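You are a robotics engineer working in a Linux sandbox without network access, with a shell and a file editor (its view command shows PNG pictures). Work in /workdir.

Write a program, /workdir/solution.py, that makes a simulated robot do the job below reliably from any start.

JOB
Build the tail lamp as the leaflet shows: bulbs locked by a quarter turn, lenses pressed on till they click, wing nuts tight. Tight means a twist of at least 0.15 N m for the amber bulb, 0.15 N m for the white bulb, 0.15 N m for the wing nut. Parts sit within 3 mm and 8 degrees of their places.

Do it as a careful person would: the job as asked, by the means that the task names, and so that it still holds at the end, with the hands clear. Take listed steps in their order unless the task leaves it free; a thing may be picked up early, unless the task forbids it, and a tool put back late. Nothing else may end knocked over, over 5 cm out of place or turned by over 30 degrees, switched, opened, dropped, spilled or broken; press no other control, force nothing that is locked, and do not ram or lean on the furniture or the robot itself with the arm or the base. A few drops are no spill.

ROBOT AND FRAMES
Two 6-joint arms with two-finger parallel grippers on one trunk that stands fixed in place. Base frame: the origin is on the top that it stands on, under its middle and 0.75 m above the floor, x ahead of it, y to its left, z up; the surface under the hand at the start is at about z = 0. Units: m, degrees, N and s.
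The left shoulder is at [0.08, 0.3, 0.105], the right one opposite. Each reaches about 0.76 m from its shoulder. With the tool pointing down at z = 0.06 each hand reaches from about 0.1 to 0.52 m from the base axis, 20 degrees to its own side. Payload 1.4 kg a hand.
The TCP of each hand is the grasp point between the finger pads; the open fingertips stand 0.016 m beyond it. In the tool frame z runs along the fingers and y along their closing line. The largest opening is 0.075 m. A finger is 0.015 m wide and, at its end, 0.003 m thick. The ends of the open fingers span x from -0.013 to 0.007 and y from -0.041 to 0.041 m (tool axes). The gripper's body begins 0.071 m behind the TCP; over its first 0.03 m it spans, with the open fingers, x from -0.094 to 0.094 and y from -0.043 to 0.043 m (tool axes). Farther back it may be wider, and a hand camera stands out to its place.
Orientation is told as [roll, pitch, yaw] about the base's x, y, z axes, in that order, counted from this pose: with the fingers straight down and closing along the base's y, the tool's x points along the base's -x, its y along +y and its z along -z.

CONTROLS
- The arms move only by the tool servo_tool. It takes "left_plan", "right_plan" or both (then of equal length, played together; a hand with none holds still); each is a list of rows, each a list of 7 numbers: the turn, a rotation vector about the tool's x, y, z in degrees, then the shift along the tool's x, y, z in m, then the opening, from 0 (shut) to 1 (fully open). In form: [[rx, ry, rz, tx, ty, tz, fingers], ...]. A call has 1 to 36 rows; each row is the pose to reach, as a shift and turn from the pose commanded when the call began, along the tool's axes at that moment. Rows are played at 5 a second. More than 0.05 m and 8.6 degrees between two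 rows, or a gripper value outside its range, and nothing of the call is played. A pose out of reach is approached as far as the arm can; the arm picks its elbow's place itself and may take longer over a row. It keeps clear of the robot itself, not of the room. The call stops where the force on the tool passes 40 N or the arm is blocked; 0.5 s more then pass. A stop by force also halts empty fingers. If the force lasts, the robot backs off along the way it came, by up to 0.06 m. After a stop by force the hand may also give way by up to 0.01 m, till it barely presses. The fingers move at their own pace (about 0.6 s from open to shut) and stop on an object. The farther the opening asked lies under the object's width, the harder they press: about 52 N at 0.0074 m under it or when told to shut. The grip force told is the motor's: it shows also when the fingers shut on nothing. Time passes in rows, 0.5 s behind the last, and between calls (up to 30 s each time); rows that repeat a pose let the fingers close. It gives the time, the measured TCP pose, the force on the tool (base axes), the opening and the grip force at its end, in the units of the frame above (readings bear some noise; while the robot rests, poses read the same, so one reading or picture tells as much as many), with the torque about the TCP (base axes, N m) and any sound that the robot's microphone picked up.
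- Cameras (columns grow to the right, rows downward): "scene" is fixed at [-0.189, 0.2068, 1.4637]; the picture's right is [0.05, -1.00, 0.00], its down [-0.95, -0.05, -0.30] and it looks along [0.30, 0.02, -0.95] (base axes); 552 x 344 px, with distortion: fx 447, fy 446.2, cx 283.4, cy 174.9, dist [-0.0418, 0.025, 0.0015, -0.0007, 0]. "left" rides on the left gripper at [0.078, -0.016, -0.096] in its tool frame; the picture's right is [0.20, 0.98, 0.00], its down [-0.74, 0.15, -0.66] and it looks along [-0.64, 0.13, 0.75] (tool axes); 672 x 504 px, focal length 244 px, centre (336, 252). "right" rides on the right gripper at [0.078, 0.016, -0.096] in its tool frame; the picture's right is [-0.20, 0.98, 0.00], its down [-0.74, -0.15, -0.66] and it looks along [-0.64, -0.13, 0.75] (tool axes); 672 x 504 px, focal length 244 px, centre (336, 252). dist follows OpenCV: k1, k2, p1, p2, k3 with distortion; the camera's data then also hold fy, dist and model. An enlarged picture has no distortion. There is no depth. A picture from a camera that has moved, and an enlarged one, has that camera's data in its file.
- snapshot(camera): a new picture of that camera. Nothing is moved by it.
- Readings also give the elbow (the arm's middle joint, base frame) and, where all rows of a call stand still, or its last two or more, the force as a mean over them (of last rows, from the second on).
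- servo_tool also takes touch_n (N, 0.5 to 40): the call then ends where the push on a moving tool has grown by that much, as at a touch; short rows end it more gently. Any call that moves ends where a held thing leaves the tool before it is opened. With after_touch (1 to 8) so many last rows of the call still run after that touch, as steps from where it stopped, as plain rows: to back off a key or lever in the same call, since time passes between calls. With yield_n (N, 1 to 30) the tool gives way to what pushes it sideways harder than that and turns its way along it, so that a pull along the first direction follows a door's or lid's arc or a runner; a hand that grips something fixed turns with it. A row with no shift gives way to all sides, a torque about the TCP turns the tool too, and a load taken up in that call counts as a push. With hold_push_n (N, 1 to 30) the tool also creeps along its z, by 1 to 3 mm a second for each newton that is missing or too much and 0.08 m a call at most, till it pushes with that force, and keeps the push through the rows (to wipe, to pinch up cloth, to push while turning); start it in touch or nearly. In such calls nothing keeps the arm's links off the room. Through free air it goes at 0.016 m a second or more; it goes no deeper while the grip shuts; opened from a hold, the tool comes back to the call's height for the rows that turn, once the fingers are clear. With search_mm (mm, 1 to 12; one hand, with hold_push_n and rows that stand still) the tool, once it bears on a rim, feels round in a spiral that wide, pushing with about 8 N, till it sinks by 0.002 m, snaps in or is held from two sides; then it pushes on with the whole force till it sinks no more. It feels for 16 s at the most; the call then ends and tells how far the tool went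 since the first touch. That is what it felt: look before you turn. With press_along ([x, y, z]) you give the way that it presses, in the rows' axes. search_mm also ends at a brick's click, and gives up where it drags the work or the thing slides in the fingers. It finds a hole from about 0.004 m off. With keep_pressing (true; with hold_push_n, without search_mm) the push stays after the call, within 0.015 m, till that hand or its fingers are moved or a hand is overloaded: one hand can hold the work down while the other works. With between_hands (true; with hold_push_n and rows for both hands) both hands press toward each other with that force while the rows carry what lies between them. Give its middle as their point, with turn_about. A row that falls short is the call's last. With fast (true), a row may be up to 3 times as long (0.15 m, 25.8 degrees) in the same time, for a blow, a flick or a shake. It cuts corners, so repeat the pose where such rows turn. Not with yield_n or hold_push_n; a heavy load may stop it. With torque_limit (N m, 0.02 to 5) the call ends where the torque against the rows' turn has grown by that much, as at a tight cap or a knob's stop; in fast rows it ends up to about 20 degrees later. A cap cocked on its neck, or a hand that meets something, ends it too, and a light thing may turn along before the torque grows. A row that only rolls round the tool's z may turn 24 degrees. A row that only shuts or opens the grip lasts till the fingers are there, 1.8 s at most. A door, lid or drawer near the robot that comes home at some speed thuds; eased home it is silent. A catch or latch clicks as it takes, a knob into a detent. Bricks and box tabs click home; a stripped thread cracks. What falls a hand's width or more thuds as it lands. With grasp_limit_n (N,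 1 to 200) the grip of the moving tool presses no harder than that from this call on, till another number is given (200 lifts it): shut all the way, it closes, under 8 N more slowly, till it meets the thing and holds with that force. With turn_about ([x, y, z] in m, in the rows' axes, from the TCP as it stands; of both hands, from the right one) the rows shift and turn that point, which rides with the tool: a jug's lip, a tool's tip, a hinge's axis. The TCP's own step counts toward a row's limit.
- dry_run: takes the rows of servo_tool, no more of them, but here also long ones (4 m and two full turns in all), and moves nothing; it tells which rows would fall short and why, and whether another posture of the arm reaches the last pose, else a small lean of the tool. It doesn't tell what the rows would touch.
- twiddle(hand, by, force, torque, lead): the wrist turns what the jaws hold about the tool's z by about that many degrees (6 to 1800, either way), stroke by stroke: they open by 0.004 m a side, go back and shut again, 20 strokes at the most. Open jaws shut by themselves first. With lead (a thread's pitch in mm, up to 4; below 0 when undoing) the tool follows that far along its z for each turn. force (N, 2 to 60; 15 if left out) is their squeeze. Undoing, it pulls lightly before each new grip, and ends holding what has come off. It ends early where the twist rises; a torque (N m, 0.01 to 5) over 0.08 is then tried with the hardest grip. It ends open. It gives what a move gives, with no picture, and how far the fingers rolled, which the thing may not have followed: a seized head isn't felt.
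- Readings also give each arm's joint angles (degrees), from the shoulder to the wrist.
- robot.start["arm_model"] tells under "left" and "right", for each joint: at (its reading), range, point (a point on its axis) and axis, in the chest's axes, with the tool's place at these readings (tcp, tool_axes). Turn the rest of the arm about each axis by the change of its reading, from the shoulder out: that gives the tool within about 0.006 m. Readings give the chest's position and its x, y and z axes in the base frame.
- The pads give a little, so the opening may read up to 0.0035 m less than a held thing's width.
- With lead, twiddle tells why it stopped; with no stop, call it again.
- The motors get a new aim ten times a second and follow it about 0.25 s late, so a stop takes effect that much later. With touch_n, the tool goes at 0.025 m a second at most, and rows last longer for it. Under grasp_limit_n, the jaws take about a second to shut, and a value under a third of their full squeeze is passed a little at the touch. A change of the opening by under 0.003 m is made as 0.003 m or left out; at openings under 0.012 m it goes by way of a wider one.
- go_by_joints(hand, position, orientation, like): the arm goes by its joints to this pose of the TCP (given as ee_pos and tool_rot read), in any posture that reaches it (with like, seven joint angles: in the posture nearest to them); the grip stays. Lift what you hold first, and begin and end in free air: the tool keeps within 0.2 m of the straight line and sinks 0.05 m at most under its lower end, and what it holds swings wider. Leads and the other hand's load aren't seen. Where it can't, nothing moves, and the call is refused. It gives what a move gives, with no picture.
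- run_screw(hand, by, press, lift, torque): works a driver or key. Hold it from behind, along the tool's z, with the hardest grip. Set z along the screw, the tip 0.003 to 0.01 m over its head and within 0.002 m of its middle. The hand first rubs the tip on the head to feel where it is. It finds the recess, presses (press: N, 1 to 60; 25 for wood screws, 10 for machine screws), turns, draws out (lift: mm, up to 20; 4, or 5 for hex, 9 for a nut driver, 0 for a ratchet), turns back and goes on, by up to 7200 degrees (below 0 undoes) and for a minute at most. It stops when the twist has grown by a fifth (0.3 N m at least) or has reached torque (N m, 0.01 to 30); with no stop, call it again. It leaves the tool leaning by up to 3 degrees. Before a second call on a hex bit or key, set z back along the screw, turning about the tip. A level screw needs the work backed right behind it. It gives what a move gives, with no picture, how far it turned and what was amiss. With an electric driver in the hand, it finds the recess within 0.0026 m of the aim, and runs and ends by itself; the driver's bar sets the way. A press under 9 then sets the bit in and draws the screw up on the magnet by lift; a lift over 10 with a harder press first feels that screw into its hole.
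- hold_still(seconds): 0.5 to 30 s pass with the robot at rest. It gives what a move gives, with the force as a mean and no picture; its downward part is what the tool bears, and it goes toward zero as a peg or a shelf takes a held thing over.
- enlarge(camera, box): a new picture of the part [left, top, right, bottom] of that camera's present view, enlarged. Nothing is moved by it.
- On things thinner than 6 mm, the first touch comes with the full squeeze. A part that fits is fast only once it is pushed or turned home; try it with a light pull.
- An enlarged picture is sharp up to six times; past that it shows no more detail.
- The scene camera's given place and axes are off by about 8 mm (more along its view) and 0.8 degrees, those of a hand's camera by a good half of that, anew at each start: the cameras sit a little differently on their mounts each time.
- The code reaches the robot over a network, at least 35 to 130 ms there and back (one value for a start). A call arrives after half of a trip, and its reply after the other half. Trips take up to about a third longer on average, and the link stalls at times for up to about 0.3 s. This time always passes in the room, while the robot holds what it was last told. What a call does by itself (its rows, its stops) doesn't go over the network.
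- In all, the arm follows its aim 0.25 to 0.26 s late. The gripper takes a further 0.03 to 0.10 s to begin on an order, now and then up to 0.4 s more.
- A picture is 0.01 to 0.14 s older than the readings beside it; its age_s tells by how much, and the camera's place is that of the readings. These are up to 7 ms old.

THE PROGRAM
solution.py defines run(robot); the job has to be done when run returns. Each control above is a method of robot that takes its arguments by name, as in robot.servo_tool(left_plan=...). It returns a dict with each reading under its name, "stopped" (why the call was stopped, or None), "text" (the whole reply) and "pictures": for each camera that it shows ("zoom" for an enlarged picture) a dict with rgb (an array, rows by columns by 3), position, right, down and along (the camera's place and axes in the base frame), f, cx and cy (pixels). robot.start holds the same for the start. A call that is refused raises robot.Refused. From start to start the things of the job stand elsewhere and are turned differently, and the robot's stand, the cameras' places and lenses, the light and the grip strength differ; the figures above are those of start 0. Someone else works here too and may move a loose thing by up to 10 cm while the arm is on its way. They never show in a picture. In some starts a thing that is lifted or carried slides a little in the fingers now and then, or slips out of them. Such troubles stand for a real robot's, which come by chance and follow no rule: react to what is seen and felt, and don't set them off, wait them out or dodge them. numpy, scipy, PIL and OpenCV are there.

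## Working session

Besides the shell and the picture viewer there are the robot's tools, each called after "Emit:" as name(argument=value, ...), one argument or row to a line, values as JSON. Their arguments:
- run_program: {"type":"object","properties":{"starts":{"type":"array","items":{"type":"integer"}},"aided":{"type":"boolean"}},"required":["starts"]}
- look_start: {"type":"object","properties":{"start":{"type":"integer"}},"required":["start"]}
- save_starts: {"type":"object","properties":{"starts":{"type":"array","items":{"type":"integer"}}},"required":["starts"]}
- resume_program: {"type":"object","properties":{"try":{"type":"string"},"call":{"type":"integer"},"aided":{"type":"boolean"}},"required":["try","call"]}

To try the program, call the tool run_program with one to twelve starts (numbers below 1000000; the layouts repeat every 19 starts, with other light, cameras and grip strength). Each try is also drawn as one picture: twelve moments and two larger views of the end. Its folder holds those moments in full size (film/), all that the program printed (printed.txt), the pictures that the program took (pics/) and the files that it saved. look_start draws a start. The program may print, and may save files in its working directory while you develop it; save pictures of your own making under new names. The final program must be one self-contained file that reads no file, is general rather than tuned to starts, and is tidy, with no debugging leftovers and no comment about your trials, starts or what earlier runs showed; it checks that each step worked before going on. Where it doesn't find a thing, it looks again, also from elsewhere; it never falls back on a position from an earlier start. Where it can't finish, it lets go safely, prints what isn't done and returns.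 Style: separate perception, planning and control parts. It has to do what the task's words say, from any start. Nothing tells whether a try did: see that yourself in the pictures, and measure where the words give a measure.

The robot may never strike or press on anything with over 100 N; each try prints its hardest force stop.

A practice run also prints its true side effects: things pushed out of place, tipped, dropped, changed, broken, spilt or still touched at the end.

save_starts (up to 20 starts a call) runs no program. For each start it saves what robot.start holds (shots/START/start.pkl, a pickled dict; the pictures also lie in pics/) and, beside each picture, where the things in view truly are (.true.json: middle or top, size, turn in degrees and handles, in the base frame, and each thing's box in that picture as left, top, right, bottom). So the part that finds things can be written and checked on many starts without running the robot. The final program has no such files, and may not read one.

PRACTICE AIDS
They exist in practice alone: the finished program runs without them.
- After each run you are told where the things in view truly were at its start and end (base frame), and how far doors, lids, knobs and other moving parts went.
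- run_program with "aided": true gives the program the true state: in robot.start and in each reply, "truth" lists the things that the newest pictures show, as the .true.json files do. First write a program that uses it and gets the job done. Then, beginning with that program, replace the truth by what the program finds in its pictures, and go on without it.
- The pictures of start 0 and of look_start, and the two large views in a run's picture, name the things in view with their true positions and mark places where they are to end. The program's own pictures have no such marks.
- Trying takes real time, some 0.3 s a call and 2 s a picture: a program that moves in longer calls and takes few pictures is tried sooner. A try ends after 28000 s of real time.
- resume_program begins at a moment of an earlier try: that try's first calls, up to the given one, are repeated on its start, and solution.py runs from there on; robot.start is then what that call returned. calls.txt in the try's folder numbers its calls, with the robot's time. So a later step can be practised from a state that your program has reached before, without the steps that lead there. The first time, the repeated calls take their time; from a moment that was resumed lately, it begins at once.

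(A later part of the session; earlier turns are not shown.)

```bash
cd /workdir && cat src/e_outline.py src/f_calibration.py
```

```text
# ======================================================================================
# Perception: fitting the outlines of solids to pictures
# ======================================================================================

def shade(rgb):
    """Colour measures whose differences hardly depend on exposure or colour cast."""
    log = np.log(np.asarray(rgb, np.float32) + 12)
    return np.stack([2 * (log[..., 0] - log[..., 1]), log[..., 2] - log[..., 1], 0.35 * log[..., 1]], -1)


SHADES = shade(list(COLOURS.values()))
MODEL_ERROR = 0.05 * MM


class View:
    """A picture, the pose of its camera (x right, y down, z along) and the gripper's solids in it."""

    def __init__(self, picture, camera, gripper=()):
        self.rgb = np.asarray(picture["rgb"], np.float32)
        self.focal = picture["f"]
        self.centre = np.array([picture["cx"], picture["cy"]], float) - 0.5
        self.size = np.array(self.rgb.shape[1::-1])
        self.pose = camera
        self.gripper = gripper

    def project(self, points):
        """Pixels and depths of points."""
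        local = (points - self.pose[:3, 3]) @ self.pose[:3, :3]
        return local[..., :2] / np.maximum(local[..., 2:], 0.005) * self.focal + self.centre, local[..., 2]

    def rays(self, pixels):
        """Directions of pixels, scaled to a depth of one."""
        slope = (np.asarray(pixels, float) - self.centre) / self.focal
        return slope @ self.pose[:3, :2].T + self.pose[:3, 2]

    def on_level(self, pixels, height=0.0):
        rays = self.rays(pixels)
        return self.pose[:3, 3] + rays * ((height - self.pose[2, 3]) / np.minimum(rays[..., 2:], -1e-3))

    def contains(self, pixels, margin=0):
        return ((pixels >= margin) & (pixels <= self.size - 1 - margin)).all(-1)

    def near_things(self):
        return [(self.pose @ T, solids) for T, solids in self.gripper]

    def cast(self, pixels, scene):
        """Depth, material and place in the scene's list of what each pixel shows first."""
        rays, origin = self.rays(pixels), self.pose[:3, 3]
        down = rays[:, 2] < -0.05
        depth = np.where(down, -origin[2] / np.minimum(rays[:, 2], -0.05), 10.0)
        material = np.where(down, MATERIAL["table"], MATERIAL["unknown"])
        owner = np.full(len(rays), -1)
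        square = (rays * rays).sum(1)
        for index, (T, solids) in enumerate(scene):
            start, local = (origin - T[:3, 3]) @ T[:3, :3], rays @ T[:3, :3]
            for solid in solids:
                to = solid.centre - start
                near = np.flatnonzero(to @ to - (local @ to) ** 2 / square < solid.radius ** 2)
                if len(near):
                    found = solid.depth_along(start, local[near])
                    first = found < depth[near] + (owner[near] < 0) * 0.02
                    hit = near[first]
                    depth[hit], material[hit], owner[hit] = found[first], solid.material, index
        return depth, material, owner

    def cover(self, scene, grow=0):
        """The pixels that the scene's solids cover."""
        mask = np.zeros(self.rgb.shape[:2], np.uint8)
        for T, solids in scene:
            for solid in solids:
                pixels, depth = self.project(apply(T, solid.points))
                if depth.max() > 0.01:
                    hull = cv2.convexHull(np.clip(pixels, -2e4, 2e4).astype(np.float32))
                    cv2.fillConvexPoly(mask, np.round(hull).astype(np.int32), 1)
        if grow:
            mask = cv2.dilate(mask, cv2.getStructuringElement(cv2.MORPH_ELLIPSE, (2 * grow + 1,) * 2))
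        return mask > 0

    def sample(self, image, pixels):
        at = pixels.astype(np.float32)
        return cv2.remap(image, at[..., 0], at[..., 1], cv2.INTER_LINEAR, borderMode=cv2.BORDER_REPLICATE)


class Outline:
    """Points on the visible outline of a body, with the change of colour expected across each."""

    MARGIN = 1.5

    def __init__(self, view, T, solids, scene, spacing):
        self.view = view
        pieces = [self.round_solid(view, T, solid, index, spacing) for index, solid in enumerate(solids)
                  if solid.traced]
        table = np.vstack([np.zeros((0, 13))] + pieces)
        table = table[view.contains(table[:, 3:5], 4)]
        everything = [(T, solids)] + list(scene) + view.near_things()
        across = self.MARGIN * table[:, 5:7]
        depth, material, owner = (found.reshape(2, -1) for found in view.cast(
            np.vstack([table[:, 3:5] - across, table[:, 3:5] + across]), everything))
        contrast = SHADES[material[1]] - SHADES[material[0]]
        rim = np.array([isinstance(solid, Rim) for solid in solids])[table[:, 9].astype(int)]
        silhouette = ((owner[0] == 0) & (material[0] == table[:, 8]) & (depth[0] > table[:, 7] - 0.012)
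                      & (depth[1] > table[:, 7] + np.where(owner[1] == 0, 0.0025, -0.004))
                      & ((norm(contrast) > 0.15) | np.isin(material[1], VARIED)))
        unhidden = ((owner == 0) & np.isin(material, VARIED)) | (depth > table[:, 7] - 0.004)
        keep = np.where(rim, unhidden.all(0), silhouette)
        table, contrast = table[keep], contrast[keep]
        self.points, self.pixels, self.normals, self.depths = table[:, :3], table[:, 3:5], table[:, 5:7], table[:, 7]
        self.solid, self.corners, self.share = table[:, 9].astype(int), table[:, 10:12].astype(int), table[:, 12]
        self.change = (contrast / np.maximum(norm(contrast), 0.15)[:, None] ** 2).astype(np.float32)
        self.varied = (rim | np.isin(material, VARIED).any(0))[keep]

    @staticmethod
    def round_solid(view, T, solid, index, spacing):
        points = apply(T, solid.points)
        pixels, depth = view.project(points)
        if depth.min() < 0.01 or (pixels.max(0) < 0).any() or (pixels.min(0) > view.size).any():
            return np.zeros((0, 13))
        start = cv2.convexHull(pixels.astype(np.float32), returnPoints=False)[:, 0]
        end = np.roll(start, -1)
        edge = pixels[end] - pixels[start]
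        length = np.maximum(norm(edge), 1e-6)
        run = np.r_[0, np.cumsum(length)]
        along = np.arange(spacing / 2, run[-1], spacing)
        on = np.searchsorted(run, along) - 1
        if isinstance(solid, Rim):
            shown = ((solid.faces @ T[:3, :3].T * unit(view.pose[:3, 3] - points)).sum(1) > 0.05)[start[on]]
            along, on = along[shown], on[shown]
        a, b, share = start[on], end[on], (along - run[on]) / length[on]
        at = pixels[a] + share[:, None] * edge[on]
        share = share * depth[a] / (share * depth[a] + (1 - share) * depth[b])
        return np.c_[points[a] + share[:, None] * (points[b] - points[a]), at,
                     edge[on][:, ::-1] * (1, -1) / length[on, None], depth[a] + share * (depth[b] - depth[a]),
                     np.tile((solid.material, index), (len(on), 1)), a, b, share]

    def pull(self):
        """Pixels that each point moves outward per metre that it is shifted along x, y and z."""
        view = self.view
        inward = -(self.normals * (self.pixels - view.centre)).sum(1) / view.focal
        return np.c_[self.normals, inward] @ view.pose[:3, :3].T * (view.focal / self.depths)[:, None]

    def jacobian(self, pivot):
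        pull = self.pull()
        return np.c_[np.cross(self.points - pivot, pull), pull]

    def profiles(self, reach):
        """Across each point: how well the colour changes as expected, and how sharp an edge there is.

        Beside metal, print or something unknown, any edge will do.
        """
        width = 2 * reach + 1
        steps = np.arange(-reach - 2, reach + 3)
        pixels = self.pixels[:, None] + steps[None, :, None] * self.normals[:, None]
        along = 1.5 * self.normals[:, None, ::-1] * (1, -1)
        rgb = sum(self.view.sample(self.view.rgb, pixels + k * along) for k in (-1, 0, 1)) / 3

        def rise(values):
            return (values[:, 3:3 + width] - values[:, 1:1 + width] + values[:, 4:] - values[:, :width]) / 2

        match = np.where(self.varied[:, None], (norm(rise(np.log(rgb + 12))) - 0.06) / 0.4,
                         rise(np.einsum("nsc,nc->ns", shade(rgb), self.change)))
        return np.clip(match, 0, 1), norm(rgb[:, 3:3 + width] - rgb[:, 1:1 + width])

    def edges(self, reach):
        """How far outside each point the picture has its edge, and how far that edge can be trusted."""
        match, sharp = self.profiles(reach)
        steps, rows = np.arange(-reach, reach + 1), np.arange(len(match))
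        best = np.clip((match * np.sqrt(sharp) * np.exp(-0.5 * (steps / reach) ** 2)).argmax(1), 2, 2 * reach - 2)
        best += np.stack([sharp[rows, best + k] for k in (-1, 0, 1)], 1).argmax(1) - 1
        before, peak, after = (sharp[rows, best + k] for k in (-1, 0, 1))
        between = np.clip(0.5 * (before - after) / np.minimum(before - 2 * peak + after, -1e-3), -1, 1)
        found = match[rows, best]
        return steps[best] + between, np.clip(2.5 * found, 0, 1) * (found > 0.15)


@dataclass
class Fit:
    """A fitted pose, the step that led to it and what the pictures tell about that step."""
    pose: np.ndarray
    step: np.ndarray
    information: np.ndarray = field(default_factory=lambda: np.zeros((6, 6)))
    count: int = 0
    score: float = 0.0


def coarse_shift(match, jacobian, reach, spread, random):
    """The parameters that lay the outline on most matching edges, by a narrowing random search."""
    mean, covariance = np.zeros(jacobian.shape[1]), np.eye(jacobian.shape[1]) * spread ** 2
    rows = np.arange(len(match))
    for draws, blur in ((1200, 4), (300, 3), (300, 2), (300, 1.5), (300, 1), (300, 1)):
        soft = cv2.GaussianBlur(match, (0, 0), sigmaX=blur * reach / 30 + 0.3, sigmaY=1e-3)
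        soft = np.pad(soft, ((0, 0), (1, 1)))
        trials = random.multivariate_normal(mean, covariance, draws)
        trials[0] = mean
        at = np.clip(np.round(trials @ jacobian.T).astype(int) + reach + 1, 0, 2 * reach + 2)
        best = trials[np.argsort(-soft[rows, at].sum(1))[:25]]
        mean, covariance = best.mean(0), np.atleast_2d(np.cov(best.T)) * 1.5 + np.eye(len(mean)) * spread ** 2 * 1e-4
    return best[0]


def freedom(turn, shift, axes=np.eye(3)):
    """The steps (6 x n) that a fit may take: how far it may turn about and shift along the given axes."""
    sizes = np.r_[np.broadcast_to(turn, 3), np.broadcast_to(shift, 3)]
    return (np.kron(np.eye(2), axes) * sizes)[:, sizes > 0]


def fit_outline(views, T, solids, scene, steps, pivot=None, reaches=None, tries=3):
    """Moves a body from the pose T, within the given steps about the pivot, till its outline fits the views."""
    best = None
    for seed in range(tries):
        fit = fit_once(views, T, solids, scene, steps, pivot, reaches, np.random.default_rng(seed))
        best = fit if best is None or fit.score > best.score else best
        if best.score > 0.75:
            break
    return best


def fit_once(views, T, solids, scene, steps, pivot, reaches, random):
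    pivot = T[:3, 3] if pivot is None else pivot
    x = np.zeros(steps.shape[1])

    def moved():
        return nudged(pose(pivot), steps @ x) @ pose(-pivot) @ T

    def trace(spacing):
        return [outline for outline in (Outline(view, moved(), solids, scene, spacing) for view in views)
                if len(outline.points)]

    if reaches is None:
        doubt = np.hstack([1] + [norm(outline.jacobian(pivot) @ steps) for outline in trace(12)])
        widest = min(2.5 * np.percentile(doubt, 80), 80)
        reaches = [int(widest / 2 ** k) for k in range(4) if widest / 2 ** k >= 9] + [6, 4, 4]
    for reach in reaches:
        outlines = trace(7 if reach > 8 else 4)
        if sum(len(outline.points) for outline in outlines) < 8:
            return Fit(moved(), steps @ x)
        full = np.vstack([outline.jacobian(pivot + (steps @ x)[3:]) for outline in outlines])
        J = full @ steps
        if reach > 8:
            match = np.vstack([outline.profiles(reach)[0] / (1 + outline.varied[:, None]) for outline in outlines])
            match = match.astype(np.float32)
            x += coarse_shift(match, J, reach, reach / reaches[0], random)
            continue
        offset, trust = np.hstack([outline.edges(reach) for outline in outlines])
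        swell = np.hstack([0.2 + MODEL_ERROR * outline.view.focal / outline.depths for outline in outlines])
        J, full, change = np.c_[J, swell], np.c_[full, swell], np.zeros(len(x) + 1)
        for scale in (2.5, 1.5, 1.0, 1.0):
            weight = trust / (1 + ((offset - J @ change) / scale) ** 2) ** 2 / np.sqrt(1 + len(trust) / 20)
            change = np.linalg.solve((J.T * weight) @ J + np.eye(len(change)), (J.T * weight) @ offset - np.r_[x, 0])
        x += change[:-1]
    good = (trust > 0.3) & (np.abs(offset - J @ change) < 1.5)
    known = (full.T * weight) @ full
    known = known[:6, :6] - np.outer(known[6, :6], known[6, :6]) / (known[6, 6] + 1)
    return Fit(moved(), steps @ x, known, len(good), good.mean())


# ======================================================================================
# Perception: where the arms, their cameras and the housing truly are
# ======================================================================================

def weight_torques(q):
    """Rough torques of the arm's own weight on its joints."""
    T, points, axes = chain(q)
    masses = [(points[1:3].mean(0), 1.3, 2), (points[2:4].mean(0), 0.9, 3), (points[4], 0.85, 4),
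              (apply(T, (-0.04, 0, -0.09)), 0.7, 6)]
    return sum((np.cross(at - points, -9.81 * mass * EZ) * axes).sum(1) * (np.arange(6) < carried_by)
               for at, mass, carried_by in masses)


class Calibration:
    """Estimates the errors of both arms and the robot's place in the housing's frame.

    An arm has 20 unknowns: joint offsets, sag per N m, the tilt of its foot and a step of its camera mount.
    The last three unknowns are the x, y and yaw of the robot's base.
    """

    OFFSET, SAG, TILT, CAMERA = slice(0, 6), slice(6, 12), slice(12, 14), slice(14, 20)
    USUAL = np.r_[np.zeros(6), np.array([0, 0.03, 0.01, 0.42, 0.4, 0]) * DEG, 0, -0.9 * DEG, np.zeros(6)]
    SPREAD = np.r_[np.array([1.5, 1.2, 1.2, 1.8, 2.2, 3.0]) * DEG, np.array([0.01, 0.04, 0.05, 0.15, 0.2, 0.01]) * DEG,
                   0.3 * DEG, 0.6 * DEG, [0.4 * DEG] * 3, [4.5 * MM] * 3]
    PLAY = np.array([0.35, 0.05, 0.03, 0.05, 0.12, 0.11])
    SCATTER = np.r_[[0.15 * DEG] * 3, [0.7 * MM] * 3]

    def __init__(self, feet):
        self.feet = feet
        self.prior = np.r_[self.USUAL, self.USUAL, np.zeros(3)]
        self.spread = np.r_[self.SPREAD, self.SPREAD, 0.03, 0.03, 4 * DEG]
        self.x = self.prior.copy()
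        self.covariance = np.diag(self.spread ** 2)
        self.sightings, self.fingertips = [], {}

    @staticmethod
    def span(side):
        return slice(20 * SIDES.index(side), 20 * SIDES.index(side) + 20)

    def of(self, side, part):
        return self.x[self.span(side)][part]

    @property
    def base(self):
        return flat(*self.x[40:])

    def start_from(self, base):
        self.sightings = []
        self.prior[40:] = *base[:2, 3], yaw_of(base)
        self.x = self.prior.copy()
        self.solve()

    def foot(self, side):
        return self.base @ pose(self.feet[side], rot(np.r_[self.of(side, self.TILT), 0]))

    def mount(self, side):
        return nudged(MOUNT[side], self.of(side, self.CAMERA))

    def joint_error(self, side, q):
        return self.of(side, self.OFFSET) + self.of(side, self.SAG) * weight_torques(q)

    def true_joints(self, side, reading, aim):
        return reading + self.joint_error(side, reading) - self.PLAY * np.clip(aim - reading, -1.2 * DEG, 1.2 * DEG)

    def camera(self, side, reading, aim):
        """The camera's pose and its steps per unknown."""
        q, foot, mount = self.true_joints(side, reading, aim), self.foot(side), self.mount(side)
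        tool = foot @ chain(q)[0]
        camera = tool @ mount
        joints = np.kron(np.eye(2), foot[:3, :3]) @ jacobian(q, mount[:3, 3])
        level = self.base[:3, :2].T
        tilts = np.c_[level, np.cross(level, camera[:3, 3] - foot[:3, 3])].T
        J = np.zeros((6, len(self.x)))
        J[:, self.span(side)] = np.c_[joints, joints * weight_torques(reading), tilts, np.kron(np.eye(2), tool[:3, :3])]
        J[3, 40] = J[4, 41] = 1
        J[:, 42] = np.r_[EZ, np.cross(EZ, camera[:3, 3] - self.base[:3, 3])]
        return camera, J

    def doubt(self, side, reading, aim):
        """The steps by which the camera may be off."""
        J = self.camera(side, reading, aim)[1]
        return np.linalg.cholesky(J @ self.covariance @ J.T + np.diag(2 * self.SCATTER) ** 2)

    def add_sighting(self, side, reading, aim, camera, information):
        """Takes in a camera pose that was measured against the housing."""
        covariance = np.linalg.inv(information + np.eye(6)) + np.diag(self.SCATTER ** 2)
        self.sightings.append((side, reading, aim, camera, np.linalg.inv(covariance)))
        self.solve()

    def add_fingertips(self, side, mount, information):
        """Takes in a camera mount that was measured against the fingers."""
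        floor = np.diag(np.r_[[0.3 * DEG] * 3, [0.3 * MM] * 3] ** 2)
        self.fingertips[side] = mount, np.linalg.inv(np.linalg.inv(information + np.eye(6)) + floor)
        self.solve()

    def residuals(self):
        for side, reading, aim, seen, weight in self.sightings:
            camera, J = self.camera(side, reading, aim)
            yield difference(seen, camera), J, weight
        for side, (mount, weight) in self.fingertips.items():
            J = np.zeros((6, len(self.x)))
            J[:, self.span(side)][:, self.CAMERA] = np.eye(6)
            yield difference(mount, self.mount(side)), J, weight

    def solve(self):
        for robust in (False, True, True) if len(self.sightings) < 20 else (True,):
            A, b = np.diag(self.spread ** -2.0), (self.prior - self.x) / self.spread ** 2
            for error, J, weight in self.residuals():
                weight = weight / (1 + robust * error @ weight @ error / 25)
                A += J.T @ weight @ J
                b += J.T @ weight @ error
            self.covariance = np.linalg.inv(A)
            self.x += self.covariance @ b
```

```bash
cd /workdir && cat src/g_eyes.py src/k_paths.py src/l_routes.py
```

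```text
# ======================================================================================
# Perception: measuring with the hand cameras
# ======================================================================================

class Eyes:
    """Takes pictures and measures the housing and the parts in them."""

    SIZE, FOCAL = np.array([672, 504]), 244.0
    GOOD = 0.45

    def __init__(self, robot, bench, calibration):
        self.robot, self.bench, self.calibration = robot, bench, calibration

    def view(self, arm, around=None, reach=0.06):
        """A picture; with a point to look at, an enlarged one of what lies within reach of it."""
        mount = self.calibration.mount(arm.side)
        camera = arm.tool @ mount
        local = None if around is None else apply(inv(camera), around)
        if local is None or local[2] < reach:
            picture = self.robot.snapshot(camera=arm.side)["pictures"][arm.side]
        else:
            half = np.clip(reach / local[2] * self.FOCAL * 4 / 3, 57, self.SIZE[0] / 2) * np.array([1, 0.75])
            centre = np.clip(local[:2] / local[2] * self.FOCAL + self.SIZE / 2, half, self.SIZE - half)
            box = np.round(np.r_[centre - half, centre + half]).astype(int).tolist()
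            picture = self.robot.enlarge(camera=arm.side, box=box)["pictures"]["zoom"]
        return View(picture, camera, [(inv(mount) @ T, solids) for T, solids in gripper_scene(arm.width)])

    def scene(self, arm, *without):
        if arm.load:
            arm.load.part.pose = arm.tool @ arm.load.pose
        return self.bench.scene(*without)

    def measure_fingertips(self, arm):
        """Finds the camera's mount from the outline of the open fingers."""
        view = self.view(arm, apply(arm.tool, EZ * 0.004), 0.045)
        view.gripper = []
        tool = arm.tool
        fingers = [Solid(apply(T, solid.points), "finger", solid.traced)
                   for T, solids in gripper_scene(arm.width) for solid in solids]
        fit = fit_outline([view], tool, fingers, self.scene(arm), freedom(0.3 * DEG, 4 * MM), view.pose[:3, 3])
        if fit.score > self.GOOD:
            turn = np.kron(np.eye(2), tool[:3, :3])
            self.calibration.add_fingertips(arm.side, inv(fit.pose) @ view.pose, turn.T @ fit.information @ turn)
        return fit

    def correct(self, arm, view, camera, information):
        """Takes in a measured camera pose: the calibration learns from it and the rest is corrected."""
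        view.pose = camera
        self.calibration.add_sighting(arm.side, arm.reading, arm.aim, camera, information)
        arm.correction = camera @ inv(self.calibration.camera(arm.side, arm.reading, arm.aim)[0])

    def anchor(self, arm, view):
        """Measures the camera against the housing."""
        housing, steps = self.bench.housing, 1.3 * self.calibration.doubt(arm.side, arm.reading, arm.aim)
        fit = fit_outline([view], housing.pose, HOUSING, self.scene(arm, housing), steps, view.pose[:3, 3])
        if fit.score > self.GOOD and fit.count * fit.score > 50:
            self.correct(arm, view, inv(fit.pose) @ view.pose, fit.information)
            return fit
        return None

    def fit_part(self, arm, view, part, T, steps, **options):
        return fit_outline([view], T, part.kind.looks(T), self.scene(arm, part), steps, apply(T, part.kind.middle),
                           **options)

    def measure(self, arm, part, shift, turn):
        """Measures a part at rest near where it is thought to be; its height and tilt tell about the camera."""
        view, middle = self.view(arm, part.middle, max(0.04, 1.1 * part.kind.reach + 3 * shift)), part.middle
        to_part = lever(middle - view.pose[:3, 3])
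        doubt = 1.3 * norm(to_part @ self.calibration.doubt(arm.side, arm.reading, arm.aim))
        spins = bool(part.kind.folds or tilt_of(part.pose) > 30 * DEG)
        fit = self.fit_part(arm, view, part, part.pose, freedom((*doubt[:2], turn * spins), (shift, shift, doubt[5])))
        if fit.score > self.GOOD:
            level, known = [2, 3, 4], fit.information
            part.pose = nudged(pose(middle), fit.step * np.isin(range(6), level)) @ pose(-middle) @ part.pose
            known = known - known[:, level] @ np.linalg.solve(known[level][:, level] + np.eye(3), known[level])
            self.correct(arm, view, part.pose @ inv(fit.pose) @ view.pose, to_part.T @ known @ to_part / 2)
        return fit

    def measure_load(self, arm):
        """Measures how the part sits in the fingers: first near where it was gripped, then as if it had slid."""
        load, tool, kind = arm.load, arm.tool, arm.load.part.kind
        view = self.view(arm, apply(tool @ load.pose, kind.middle), max(0.04, 1.2 * kind.reach))
        fits = [self.fit_part(arm, view, load.part, tool @ load.gripped, np.c_[
            freedom((square, turn, square), (shift, 0.3 * MM, shift), tool[:3, :3]), np.r_[0, 0, 0, EZ * slide]])
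            for square, turn, shift, slide in (((0.4 + (not kind.folds)) * DEG, 0.7 * DEG, 0.6 * MM, 0.1 * MM),
                                               ((0.4 + (not kind.folds)) * DEG, 4 * DEG, 1.5 * MM, 3 * MM))]
        slid = int(fits[1].score > max(fits[0].score + 0.15, self.GOOD))
        if fits[slid].score > self.GOOD:
            load.pose = inv(tool) @ fits[slid].pose
        if slid:
            load.gripped = load.pose
        return fits[slid]


# ======================================================================================
# Planning: keeping clear
# ======================================================================================

def perch(swing, radius, height, lean=0.0, roll=0.0):
    """Joint angles for the wrist standing over a place in the arm's own plane."""
    q = solve_chain(pose((radius, 0, height), tool_axes(0, lean)))
    q[0], q[5] = swing, roll
    return q


def arm_blocks(arm):
    T, points, _ = chain(arm.joints)
    points, tool = apply(arm.foot, points), arm.foot @ T
    return [beam(a, b, 0.05) for a, b in zip(points[1:4], points[2:5])] + [
        Block(tool @ pose((-0.005, 0, -0.09)), (0.11, 0.07, 0.11), 0.03)]


class Space:
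    """The room that one arm has, with its present opening and load, among a list of blocks."""

    TRAVEL_GAP = 0.014

    def __init__(self, arm, blocks, width, load=None):
        self.arm, self.foot, self.blocks = arm, arm.foot, blocks
        self.balls = gripper_balls(width) if load is None else np.vstack([gripper_balls(width), load])
        self.offset = arm.calibration.of(arm.side, Calibration.OFFSET)
        self.centres = np.array([piece.pose[:3, 3] for piece in blocks])
        self.extents = np.array([np.abs(piece.pose[:3, :3]) @ piece.half for piece in blocks])

    def room(self, q):
        """How far the joints are from their ends and the elbow from being straight."""
        return np.minimum(joint_room(q - self.offset), np.nan_to_num(q[..., 2] - 22 * DEG, nan=-1))

    def gaps(self, q, enough=0.04):
        """The least distance to anything for each row of joint angles, up to what is enough."""
        T, points, axes = chain(q)
        hand = self.balls[:, :3] @ T[:, :3, :3].transpose(0, 2, 1) + T[:, None, :3, 3]
        shares = np.array([0, 0.25, 0.5, 0.75, 1.0])[:, None]
        links = np.concatenate([points[:, 2:3] + shares * (points[:, 3:4] - points[:, 2:3]), points[:, 4:5],
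                                points[:, 4:5] + 0.045 * axes[:, 4:5]], 1)
        centres = apply(self.foot, np.concatenate([hand, links], 1))
        radii = np.r_[self.balls[:, 3], [0.045] * 7]
        upper = (points[:, 2] - points[:, 1])[:, None]
        along = np.clip(((hand - points[:, 1:2]) * upper).sum(-1) / UPPER_ARM[2] ** 2, 0, 1)
        own = norm(hand - points[:, 1:2] - along[..., None] * upper) - self.balls[:, 3] - 0.042
        gap = np.minimum(np.minimum((centres[..., 2] - radii).min(1), own.min(1)), enough)
        low, high = (centres - radii[:, None]).min(1), (centres + radii[:, None]).max(1)
        for piece, centre, extent in zip(self.blocks, self.centres, self.extents):
            near = np.flatnonzero(np.maximum(low - centre - extent, centre - extent - high).max(1) < gap)
            if len(near):
                gap[near] = np.minimum(gap[near], (piece.distance(centres[near]) - radii).min(1))
        return gap

    def passable(self, a, b, ends):
        """Whether the straight joint move is free; near an end of the journey less room is asked."""
        count = int(np.abs((b - a) * (0.55, 0.5, 0.4, 0.3, 0.22, 0.15)).sum() / 0.012) + 2
        q = np.linspace(a, b, count)
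        asked = np.full(count, self.TRAVEL_GAP)
        for end, gap in ends:
            asked = np.minimum(asked, gap - 1.5 * MM + 0.03 * np.abs(q - end).max(1))
        return (self.gaps(q, self.TRAVEL_GAP + MM) >= asked).all()

    def path(self, start, goal):
        """Joint angles to pass on a free way, by a lazy search over perches; None if there is none."""
        ends = list(zip((start, goal), self.gaps(np.array([start, goal]))))
        if self.passable(start, goal, ends):
            return [goal]
        random = np.random.default_rng(1)
        nodes = [solve_chain(shifted(chain(q)[0], EZ * rise)) for q in (start, goal) for rise in (0.02, 0.05, 0.08)]
        for _ in range(90):
            between = start + (goal - start) * np.clip(random.uniform(-0.3, 1.3), 0, 1)
            lean = max(0, random.uniform(-0.6, 0.9))
            nodes.append(perch(between[0] + random.normal(0, 0.15), random.uniform(0.15, 0.4) + 0.1 * lean,
                               random.uniform(0.13, 0.18) + 0.14 * lean, lean, between[5] * random.choice([1, 1, 0])))
        nodes = np.array(nodes)
        nodes = nodes[self.room(nodes) > 2 * DEG]
        nodes = np.vstack([start, goal, nodes[self.gaps(nodes) > self.TRAVEL_GAP]])
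        cost = norm((nodes[:, None] - nodes) * (1, 1, 1, 0.6, 0.5, 0.4)) + 0.1
        queue, came_from, checks = [(0.0, 0.0, 0, 0)], {}, 0
        while queue and checks < 500:
            _, spent, node, before = heapq.heappop(queue)
            if node in came_from:
                continue
            checks += 1
            if node and not self.passable(nodes[before], nodes[node], ends):
                continue
            came_from[node] = before
            if node == 1:
                way = [1]
                while came_from[way[-1]]:
                    way.append(came_from[way[-1]])
                return list(nodes[way[::-1]])
            for other in range(1, len(nodes)):
                if other not in came_from:
                    total = spent + cost[node, other]
                    heapq.heappush(queue, (total + 1.5 * cost[other, 1], total, other, node))
        return None


# ======================================================================================
# Planning: grasps, and stops on the way where one grasp will not do
# ======================================================================================

@dataclass
class Hop:
    """One carry: an arm takes the part with a grasp and puts it down at a pose."""
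    arm: object
    grasp: Grasp
    source: np.ndarray
    target: np.ndarray
    final: bool


class Planner:
    HOVER = 0.035
    HOP_COST = 6.0

    def __init__(self, bench, calibration, arms):
        self.bench, self.calibration, self.arms = bench, calibration, arms

    def other(self, arm):
        return self.arms[SIDES[1 - SIDES.index(arm.side)]]

    def blocks(self, *without):
        return (self.bench.blocks(*without) + [piece.placed(self.calibration.base) for piece in ROBOT_BLOCKS]
                + [piece.placed(self.calibration.foot(side)) for side in SIDES for piece in FOOT_BLOCKS])

    def space(self, arm, *without, alone=False):
        """The room of an arm as it is now; alone leaves out the other arm."""
        load = arm.load
        balls = load and np.c_[apply(load.pose, load.part.kind.balls[:, :3]), load.part.kind.balls[:, 3]]
        blocks = self.blocks(load and load.part, *without) + ([] if alone else arm_blocks(self.other(arm)))
        return Space(arm, blocks, max(arm.width, arm.opening), balls)

    def posture_costs(self, space, tools, rise=HOVER, least=0.5 * MM):
        """What speaks against standing at each tool pose and coming down to it; infinite where it cannot be."""
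        raised = tools + pose(EZ * rise) - np.eye(4)
        low, high = space.arm.joints_for(tools), space.arm.joints_for(raised)
        room = np.minimum(space.room(low), space.room(high))
        costs = np.full(len(tools), np.inf)
        able = np.flatnonzero((room > 2.5 * DEG) & (tools[:, 2, 2] < -0.5))
        gap = np.full(len(tools), -1.0)
        if len(able):
            gap[able] = space.gaps(low[able], 0.006)
            able = able[gap[able] > least]
        if len(able):
            able = able[space.gaps((low[able] + high[able]) / 2, 0.006) > least]
            costs[able] = (2.5 * (1 + tools[able, 2, 2]) + np.exp(-room[able] / (6 * DEG))
                           + np.exp(-gap[able] / 0.002) + 0.1 * low[able, 5] ** 2)
        return costs

    def grasp_costs(self, arm, part, placings, putting):
        """Cost and best twin pose, for each placing of a part and each of its grasps."""
        kind, blocks = part.kind, self.blocks(part)
        twins = [kind.twins(T) for T in placings]
        ends = np.cumsum([len(some) for some in twins])
        everyone = np.vstack(twins)
        costs = np.empty((len(everyone), len(kind.grasps)))
        for index, grasp in enumerate(kind.grasps):
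            opening = min(grasp.opening, grasp.width + 0.008) if putting else grasp.opening
            costs[:, index] = self.posture_costs(Space(arm, blocks, opening), everyone @ grasp.tool) + grasp.cost / 2
        split = np.split(costs, ends[:-1])
        return np.array([some.min(0) for some in split]), [t[some.argmin(0)] for t, some in zip(twins, split)]

    def free_spots(self, part, count):
        """Places on the table, between the arms and well clear of all else."""
        base = self.calibration.base
        spots = apply(base, [(x, y, 0.01) for x in np.arange(0.12, 0.46, 0.02) for y in np.arange(-0.5, 0.51, 0.02)])
        clear = np.min([piece.distance(spots) for piece in self.blocks(part)], 0) - min(part.kind.reach, 0.05)
        ranges = np.array([norm(spots - self.calibration.foot(side)[:3, 3]) for side in SIDES])
        merit = (np.minimum(clear, 0.05) - 0.15 * np.abs(ranges - 0.33).max(0) - 0.05 * norm(spots)
                 - 10 * (clear < 0.018))
        chosen = []
        while len(chosen) < count and merit.max() > -5:
            chosen.append(spots[merit.argmax()])
            merit[norm(spots - chosen[-1]) < 0.065] = -10
        return chosen

    def stops(self, part, count):
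        """Poses in which the part can be put down on the way."""
        kind, blocks, found = part.kind, self.blocks(part), []
        for spot in self.free_spots(part, count):
            for rest in kind.rests:
                period = 2 * np.pi if tilt_of(rest) > 30 * DEG else 2 * np.pi / (kind.folds or 24)
                found += [flat(*spot[:2], yaw) @ rest for yaw in np.arange(0, period - 1e-6, 30 * DEG)]
        balls = np.array([apply(T, kind.balls[:, :3]) for T in found]).reshape(len(found), -1, 3)
        clear = np.min([(piece.distance(balls) - kind.balls[:, 3]).min(1) for piece in blocks], 0)
        return [T for T, gap in zip(found, clear) if gap > 0.012]

    def route(self, part, goal, avoid=()):
        """The first hop of the cheapest way of a part to its goal; without a goal, to any free place."""
        kind, arms = part.kind, list(self.arms.values())

        def table(placings, putting):
            costs, poses = zip(*(self.grasp_costs(arm, part, placings, putting) for arm in arms))
            return np.stack(costs, 1), poses

        def hop(costs, poses, placing, final):
            side, index = np.unravel_index(costs.argmin(), costs.shape)
            return Hop(arms[side], kind.grasps[index], sources[side][0][index], poses[side][placing][index], final)

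        (take,), sources = table([part.pose], False)
        for failed in avoid:
            take[arms.index(failed.arm), [grasp is failed.grasp for grasp in kind.grasps]] += 1.5
        if not np.isfinite(take).any():
            raise Trouble(f"no hand can take the {kind.name} where it lies")
        if goal is not None:
            (fit,), goals = table([goal], True)
            fit[:, [not grasp.fitting for grasp in kind.grasps]] = np.inf
            if np.isfinite(take + fit).any():
                return hop(take + fit, goals, 0, True)
        for count in (5, 14, 40):
            stops = self.stops(part, count)
            if not stops:
                continue
            put, poses = table(stops, False)
            get = table([kind.settled(T) for T in stops], False)[0] if len(kind.rests) > 1 else put
            onward = np.zeros(len(stops)) if goal is None else (get + fit).min((1, 2))
            onward = np.minimum(onward, self.HOP_COST + (get + (put + onward[:, None, None]).min(0)).min((1, 2)))
            total = take + put + onward[:, None, None]
            if np.isfinite(total).any():
                best = total.min((1, 2)).argmin()
                return hop(total[best], poses, best, False)
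        raise Trouble(f"no way was found to bring the {kind.name} to its place")

    def stroke(self, part, grasps, wanted):
        """The arm and grasp that turn a standing part farthest clockwise, and the tool's poses along that turn."""
        step, blocks, options = 7.5 * DEG, self.blocks(part), []
        count = round(2 * np.pi / step)
        for arm, grasp in itertools.product(self.arms.values(), grasps):
            tools = np.array([part.pose @ flat(0, 0, -k * step) @ grasp.tool for k in range(count)])
            costs = self.posture_costs(Space(arm, blocks, grasp.opening), tools, rise=0.015)
            q = np.nan_to_num(arm.joints_for(tools))
            smooth = np.abs(q - np.roll(q, 1, 0)).max(1) < 3 * step
            for first in range(0, count, count // (part.kind.folds or count)):
                run = (first + np.arange(int(np.ceil(wanted / step)) + 1)) % count
                run = run[np.cumprod(np.isfinite(costs[run]) & (smooth[run] | (run == first))) > 0]
                if len(run) > 1:
                    merit = 10 * len(run) * step - costs[run].mean() - grasp.cost - 0.3 * norm(q[first] - arm.joints)
                    options.append((merit, arm, grasp, tools[run]))
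        if not options:
            raise Trouble(f"no hand can turn the {part.kind.name}")
        return max(options, key=lambda option: option[0])[1:]

    def outlooks(self, arm, point, distances=(0.08, 0.11, 0.15, 0.2), leans=(0, -0.25, 0.3, 0.6), like=None):
        """Joint angles from which the arm's camera sees a point beyond its fingertips, best first."""
        axes = [(tool_axes(yaw, lean), lean) for yaw in np.arange(24) * 15 * DEG for lean in leans]
        tools = np.array([pose(point - distance * R[:, 2], R) for distance in distances for R, _ in axes])
        costs = np.array([1.5 * max(lean, 0) + 4 * distance for distance in distances for _, lean in axes])
        space, q = self.space(arm, alone=True), arm.joints_for(tools)
        able = np.flatnonzero(space.room(q) > 4 * DEG)
        if len(able):
            able = able[space.gaps(q[able]) > Space.TRAVEL_GAP]
        roll = q[able, 5] - (0 if like is None else like[5])
        return q[able[np.argsort(costs[able] + 0.3 * np.abs(roll))]]

    def parking(self, arm):
        """Joint angles with the hand drawn in and turned away from the other arm."""
        outward = 1 if arm.side == "left" else -1
        q = np.array([perch(outward * swing * DEG, radius, 0.16) for swing in (60, 80, 40, 100, 120, 20)
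                      for radius in (0.17, 0.14)])
        return q[self.space(arm, alone=True).gaps(q, 0.04).argmax()]
```

```bash
cd /workdir && cat src/m_arm.py src/n_hands.py src/z_job.py
```

```text
# ======================================================================================
# Control: one soft arm
# ======================================================================================

class Interrupted(Trouble):
    """The robot ended a move early."""


class Arm:
    """Moves an arm in true joint angles.

    The robot is only told shifts, so the aim of the motors is kept here. A joint rests short of its aim by
    its friction; that slack is learnt and added to every move. A force is made by aiming beyond the contact.
    """

    STIFFNESS = np.array([80.0, 80.0, 80.0, 17.0, 17.0, 17.0])
    FRICTION = np.array([0.6, 1.3, 1.0, 0.8, 0.7, 0.8]) * DEG
    TAP_GAIN = np.array([0.42, 0.6, 0.6, 0.42, 0.42, 0.42])
    EASE = 0.25 * DEG

    def __init__(self, robot, side, calibration):
        self.robot, self.side, self.calibration = robot, side, calibration
        self.friction = {way: self.FRICTION.copy() for way in (-1, 1)}
        self.opening = FULL_OPENING
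        self.correction = np.eye(4)
        self.load = None
        self.read(robot.start)
        self.aim, self.aim_known = self.reading.copy(), False

    # ---- state

    def read(self, reply):
        """Takes the readings; the tool's pose is finer than the joint angles and refines them."""
        angles = np.delete(reply[self.side + "_joint angles"], 2)
        q = (angles - JOINT_ZERO) * JOINT_SIGN[self.side] * DEG
        tool = pose(np.subtract(reply[self.side + "_ee_pos"], self.calibration.feet[self.side]),
                    Rotation.from_euler("xyz", reply[self.side + "_tool_rot"], degrees=True).as_matrix() @ TOOL_DOWN)
        scale = np.array([1, 1, 1, 10, 10, 10])
        J, error = jacobian(q) * scale[:, None], difference(tool, chain(q)[0]) * scale
        self.reading = q + np.linalg.solve(J.T @ J + np.eye(6), J.T @ error)
        self.width = reply[self.side + "_width"]
        self.force = np.array(reply[self.side + "_ft_force"])
        self.torque = np.array(reply[self.side + "_torque"])
        self.said = reply.get("text", "")

    @property
    def foot(self):
        return self.correction @ self.calibration.foot(self.side)

    @property
    def joints(self):
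        return self.calibration.true_joints(self.side, self.reading, self.aim)

    @property
    def tool(self):
        return self.foot @ chain(self.joints)[0]

    @property
    def slack(self):
        return self.aim - self.motor_angles(self.joints)

    def motor_angles(self, q):
        return q - self.calibration.joint_error(self.side, q)

    def joints_for(self, tools):
        return solve_chain(inv(self.foot) @ tools)

    def jacobian(self, point=None):
        return np.kron(np.eye(2), self.foot[:3, :3]) @ jacobian(self.joints, point)

    # ---- aims

    def take_aim(self):
        """Sets the motors' aim to a known one, where the arm stands."""
        if self.aim_known:
            return
        aim = np.clip(self.reading, JOINT_LOW + DEG, JOINT_HIGH - DEG)
        tool = chain(aim)[0]
        try:
            self.read(self.robot.go_by_joints(
                hand=self.side, position=(tool[:3, 3] + self.calibration.feet[self.side]).tolist(),
                orientation=Rotation.from_matrix(tool[:3, :3] @ TOOL_DOWN).as_euler("xyz", degrees=True).tolist()))
            self.aim, self.aim_known = aim, True
        except self.robot.Refused:
            pass

    def rows_through(self, aims, pace, turn):
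        """The aims of the rows that lead through these aims, easing in and out."""
        corners = np.clip(np.vstack([self.aim, aims]), JOINT_LOW + 0.3 * DEG, JOINT_HIGH - 0.3 * DEG)
        fine = np.vstack([corners[:1]] + [np.linspace(a, b, 9)[1:] for a, b in zip(corners, corners[1:])])
        T = chain(fine)[0]
        turned = norm(rotvec(T[1:, :3, :3] @ T[:-1, :3, :3].transpose(0, 2, 1)))
        moved = np.maximum(norm(np.diff(T[:, :3, 3], axis=0)), 0.2 * np.abs(np.diff(fine, axis=0)).max(1))
        run = np.r_[0, np.cumsum(np.maximum(moved / pace, turned / turn) + 1e-9)]
        count = int(np.ceil(run[-1])) + (run[-1] > 2)
        steps = np.ones(count)
        steps[[0, -1]] = 0.5
        at = np.cumsum(steps) / steps.sum() * run[-1]
        return np.stack([np.interp(at, run, column) for column in fine.T], 1)

    def play(self, rows, **options):
        """Plays one row for each aim."""
        for first in range(0, len(rows), 20):
            part = rows[first:first + 20]
            steps = inv(chain(self.aim)[0]) @ chain(part)[0]
            plan = np.c_[rotvec(steps) / DEG, steps[:, :3, 3], np.full(len(part), self.opening / FULL_OPENING)]
            reply = self.robot.servo_tool(**{self.side + "_plan": plan.tolist()}, **options)
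            self.read(reply)
            self.aim = np.array(part[-1])
            if reply["stopped"]:
                self.aim, self.aim_known = self.reading.copy(), False
                raise Interrupted(reply["stopped"])

    def steer(self, aims, pace=0.03, turn=7 * DEG, rest=1):
        rows = self.rows_through(np.atleast_2d(aims), pace, turn)
        self.play(np.vstack([rows] + [rows[-1]] * rest))

    def grip(self, opening, force=200):
        self.opening = float(np.clip(opening, 0, FULL_OPENING))
        self.play([self.aim] * 3, grasp_limit_n=force)

    def relax(self):
        """Takes all push off the joints."""
        self.steer(self.motor_angles(self.joints), pace=0.012)

    # ---- moves

    def friction_toward(self, way):
        return np.where(way > 0, self.friction[1], -self.friction[-1])

    def learn_friction(self, way, moved):
        slack = self.slack
        for sign in (-1, 1):
            usable = (way == sign) & (moved * sign > 0.1 * DEG) & (slack * sign > 0.2 * DEG) & (slack * sign < 2.4 * DEG)
            self.friction[sign][usable] += 0.6 * (slack * sign - self.friction[sign])[usable]

    def follow(self, path, pace=0.03, turn=7 * DEG, rest=1, learn=True):
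        """Moves through the joint angles of a path, leading each joint by its friction."""
        start = anchor = last = self.joints
        slack, way, aims = self.slack, np.zeros(6), []
        for q in path:
            going = np.abs(q - anchor) > 0.15 * DEG
            turning = going & (np.sign(q - anchor) != way)
            way, anchor = np.where(going, np.sign(q - anchor), way), np.where(going, q, anchor)
            if turning.any():
                start = np.where(turning, last, start)
                slack = np.where(turning, self.friction_toward(way), slack)
                aims.append(self.motor_angles(last) + np.where(turning, 0.8, 1) * slack)
            aims.append(self.motor_angles(q) + slack)
            last = q
        self.steer(aims, pace, turn, rest)
        if learn:
            self.learn_friction(way, self.joints - start)

    def line_to(self, goal, step=0.006):
        """Joint angles along the straight way of the tool to a pose."""
        start = self.tool
        change = difference(goal, start)
        count = int(max(norm(change[3:]) / step, norm(change[:3]) / (4 * DEG))) + 1
        path = self.joints_for(np.array([nudged(start, change * k / count) for k in range(1, count + 1)]))
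        if np.isnan(path).any() or np.abs(np.diff(np.vstack([self.joints, path]), axis=0)).max() > 25 * DEG:
            raise Trouble("the way is out of reach")
        return path

    def glide(self, goal, pace=0.012, **options):
        self.follow(self.line_to(goal), pace, **options)

    def tap(self, change, extra=0.0):
        """Turns joints by less than they would slip by themselves, with one short pulse; it leaves them at ease."""
        way = np.sign(change)
        ease = np.clip(np.where(way != 0, way, self.aim - self.reading), -self.EASE, self.EASE)
        pulse = 1.35 * self.friction_toward(way) + way * extra + change / self.TAP_GAIN
        self.play([self.reading + np.where(way != 0, pulse, ease), self.reading + ease])

    def settle(self, goal, point=(0, 0, 0), tolerance=0.4 * MM, height=1.2 * MM, heading=1.0 * DEG, tries=10):
        """Brings a point that rides with the tool to where it lies when the tool is at the goal.

        The heavy joints make coarser steps, so the wrist makes up for what they leave over.
        """
        scale = np.array([1 / (2 * DEG), 1 / (2 * DEG), 1 / heading, 1 / tolerance, 1 / tolerance, 1 / height])
        extra = np.zeros((6, 2))
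        for attempt in range(tries + 1):
            error = difference(goal @ pose(point), self.tool @ pose(point)) * scale
            there = max(norm(error[3:5]), np.abs(error).max()) < 1
            if attempt == tries or (there and np.abs(self.aim - self.reading).max() < 2 * self.EASE):
                return there
            J, change = self.jacobian(point) * scale[:, None], np.zeros(6)
            for joints in () if there else ([3, 4, 5], [1, 3, 4, 5], [1, 2, 3, 4, 5], [0, 1, 2, 3, 4, 5]):
                change[joints] = np.linalg.lstsq(J[:, joints], error, rcond=None)[0]
                if np.abs(error - J @ change).max() < 0.7:
                    break
            if np.abs(change).max() > 12 * DEG:
                raise Trouble("the arm is far from where it should be")
            if np.abs(change).max() > 1.3 * DEG:
                self.follow([self.joints + change], 0.006)
                continue
            change[np.abs(change * norm(J.T)) < 0.3] = 0
            before, slot = self.joints, (np.arange(6), (change > 0).astype(int))
            self.tap(change, extra[slot])
            short = np.abs(change) - np.sign(change) * (self.joints - before)
            extra[slot] = np.clip(extra[slot] + 0.7 * short / self.TAP_GAIN, -0.8 * DEG, 1.5 * DEG)


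# ======================================================================================
# Control: going, taking and putting down
# ======================================================================================

class Hands:
    """The basic skills. One arm works at a time while the other is parked."""

    def __init__(self, arms, planner, eyes):
        self.arms, self.planner, self.eyes = arms, planner, eyes
        self.working = set()

    def travel(self, arm, goal):
        other = self.planner.other(arm)
        if other.side in self.working:
            self.park(other)
        self.working.add(arm.side)
        self.move(arm, goal)

    def move(self, arm, goal):
        arm.take_aim()
        arm.correction = np.eye(4)
        path = self.planner.space(arm).path(arm.joints, goal)
        if path is None:
            raise Trouble("no free way was found")
        arm.follow(path, rest=2)

    def park(self, arm):
        self.move(arm, self.planner.parking(arm))
        self.working.discard(arm.side)

    def travel_to(self, arm, tool):
        arm.correction = np.eye(4)
        goal = arm.joints_for(tool)
        if not joint_room(goal) > 0:
            raise Trouble("the place is out of reach")
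        self.travel(arm, goal)

    def look_at(self, arm, point, like=None):
        """Brings the camera over a point; tells whether it could."""
        arm.correction = np.eye(4)
        outlooks = self.planner.outlooks(arm, point, like=like)
        if len(outlooks):
            self.travel(arm, outlooks[0])
        return len(outlooks) > 0

    def rise(self, arm, height, pace=0.012):
        arm.glide(shifted(arm.tool, EZ * height), pace)

    def close_on(self, arm, part, grasp):
        arm.grip(0, part.kind.squeeze)
        if not grasp.width - 4.5 * MM < arm.width < grasp.width + 2.5 * MM:
            arm.grip(grasp.opening)
            self.rise(arm, Planner.HOVER)
            raise Trouble(f"the fingers did not close well on the {part.kind.name}")

    def take(self, arm, part, grasp, source):
        """Grips a part that has been measured, and lifts it."""
        twin = inv(part.pose) @ source
        arm.opening = grasp.opening
        self.travel_to(arm, shifted(source @ grasp.tool, EZ * Planner.HOVER))
        arm.glide(shifted(source @ grasp.tool, EZ * 0.018), rest=2)
        fit = self.eyes.measure(arm, part, 1.5 * MM, 1.5 * DEG)
        if fit.score < Eyes.GOOD:
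            self.rise(arm, 0.02)
            raise Trouble(f"the {part.kind.name} is not where it was")
        goal = part.pose @ twin @ grasp.tool
        arm.glide(goal, 0.006)
        arm.settle(goal, tolerance=1.2 * MM, height=1.0 * MM, heading=1.5 * DEG, tries=3)
        self.close_on(arm, part, grasp)
        held = inv(arm.tool) @ part.pose @ twin
        meant = inv(grasp.tool)
        held[:3, :3] = rot(EY * rotvec(held[:3, :3] @ meant[:3, :3].T)[1]) @ meant[:3, :3]
        held[1, 3] = meant[1, 3]
        arm.load = Load(part, grasp, held, held, arm.width)
        self.rise(arm, Planner.HOVER)

    def let_go(self, arm, opening):
        load = arm.load
        load.part.pose = arm.tool @ load.pose
        arm.grip(opening)
        arm.load = None

    def sink(self, arm, depth, point):
        """Lowers the tool by the shoulder alone, which does not sway it. Gives how far it went."""
        before = apply(arm.tool, point)[2]
        arm.follow([arm.joints + np.eye(6)[1] * depth / -arm.jacobian(point)[5, 1]], 0.003, rest=2, learn=False)
        return before - apply(arm.tool, point)[2]

    def push(self, arm, force, point, seconds=1.0):
        """Builds up a downward push at a point that rides with the tool."""
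        load = arm.jacobian(point)[5] * -force / Arm.STIFFNESS
        aim = arm.motor_angles(arm.joints) + load
        aim[1] += arm.friction[1][1]
        arm.steer(aim, 0.012, rest=int(seconds * 5))

    def put_down(self, arm, target):
        """Sets the load on the table."""
        load = arm.load
        self.travel_to(arm, shifted(target @ inv(load.pose), EZ * Planner.HOVER))
        self.eyes.measure_load(arm)
        arm.glide(shifted(target @ inv(load.pose), EZ * 0.003), 0.008)
        self.sink(arm, 0.005, load.pose[:3, 3])
        arm.relax()
        self.let_go(arm, load.grasp.opening)
        settled = load.part.kind.settled(load.part.pose)
        load.part.pose = settled if tilt_of(target) < 30 * DEG else pose((*settled[:2, 3], target[2, 3]), target[:3, :3])
        self.rise(arm, Planner.HOVER)


# ======================================================================================
# The job
# ======================================================================================

class Job:
    def __init__(self, robot):
        self.robot = robot
        self.calibration = Calibration({"left": np.array((0.06, 0.3, 0)), "right": np.array((0.06, -0.3, 0))})
        self.bench = Bench()
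        self.arms = {side: Arm(robot, side, self.calibration) for side in SIDES}
        self.eyes = Eyes(robot, self.bench, self.calibration)
        self.planner = Planner(self.bench, self.calibration, self.arms)
        self.hands = Hands(self.arms, self.planner, self.eyes)
```

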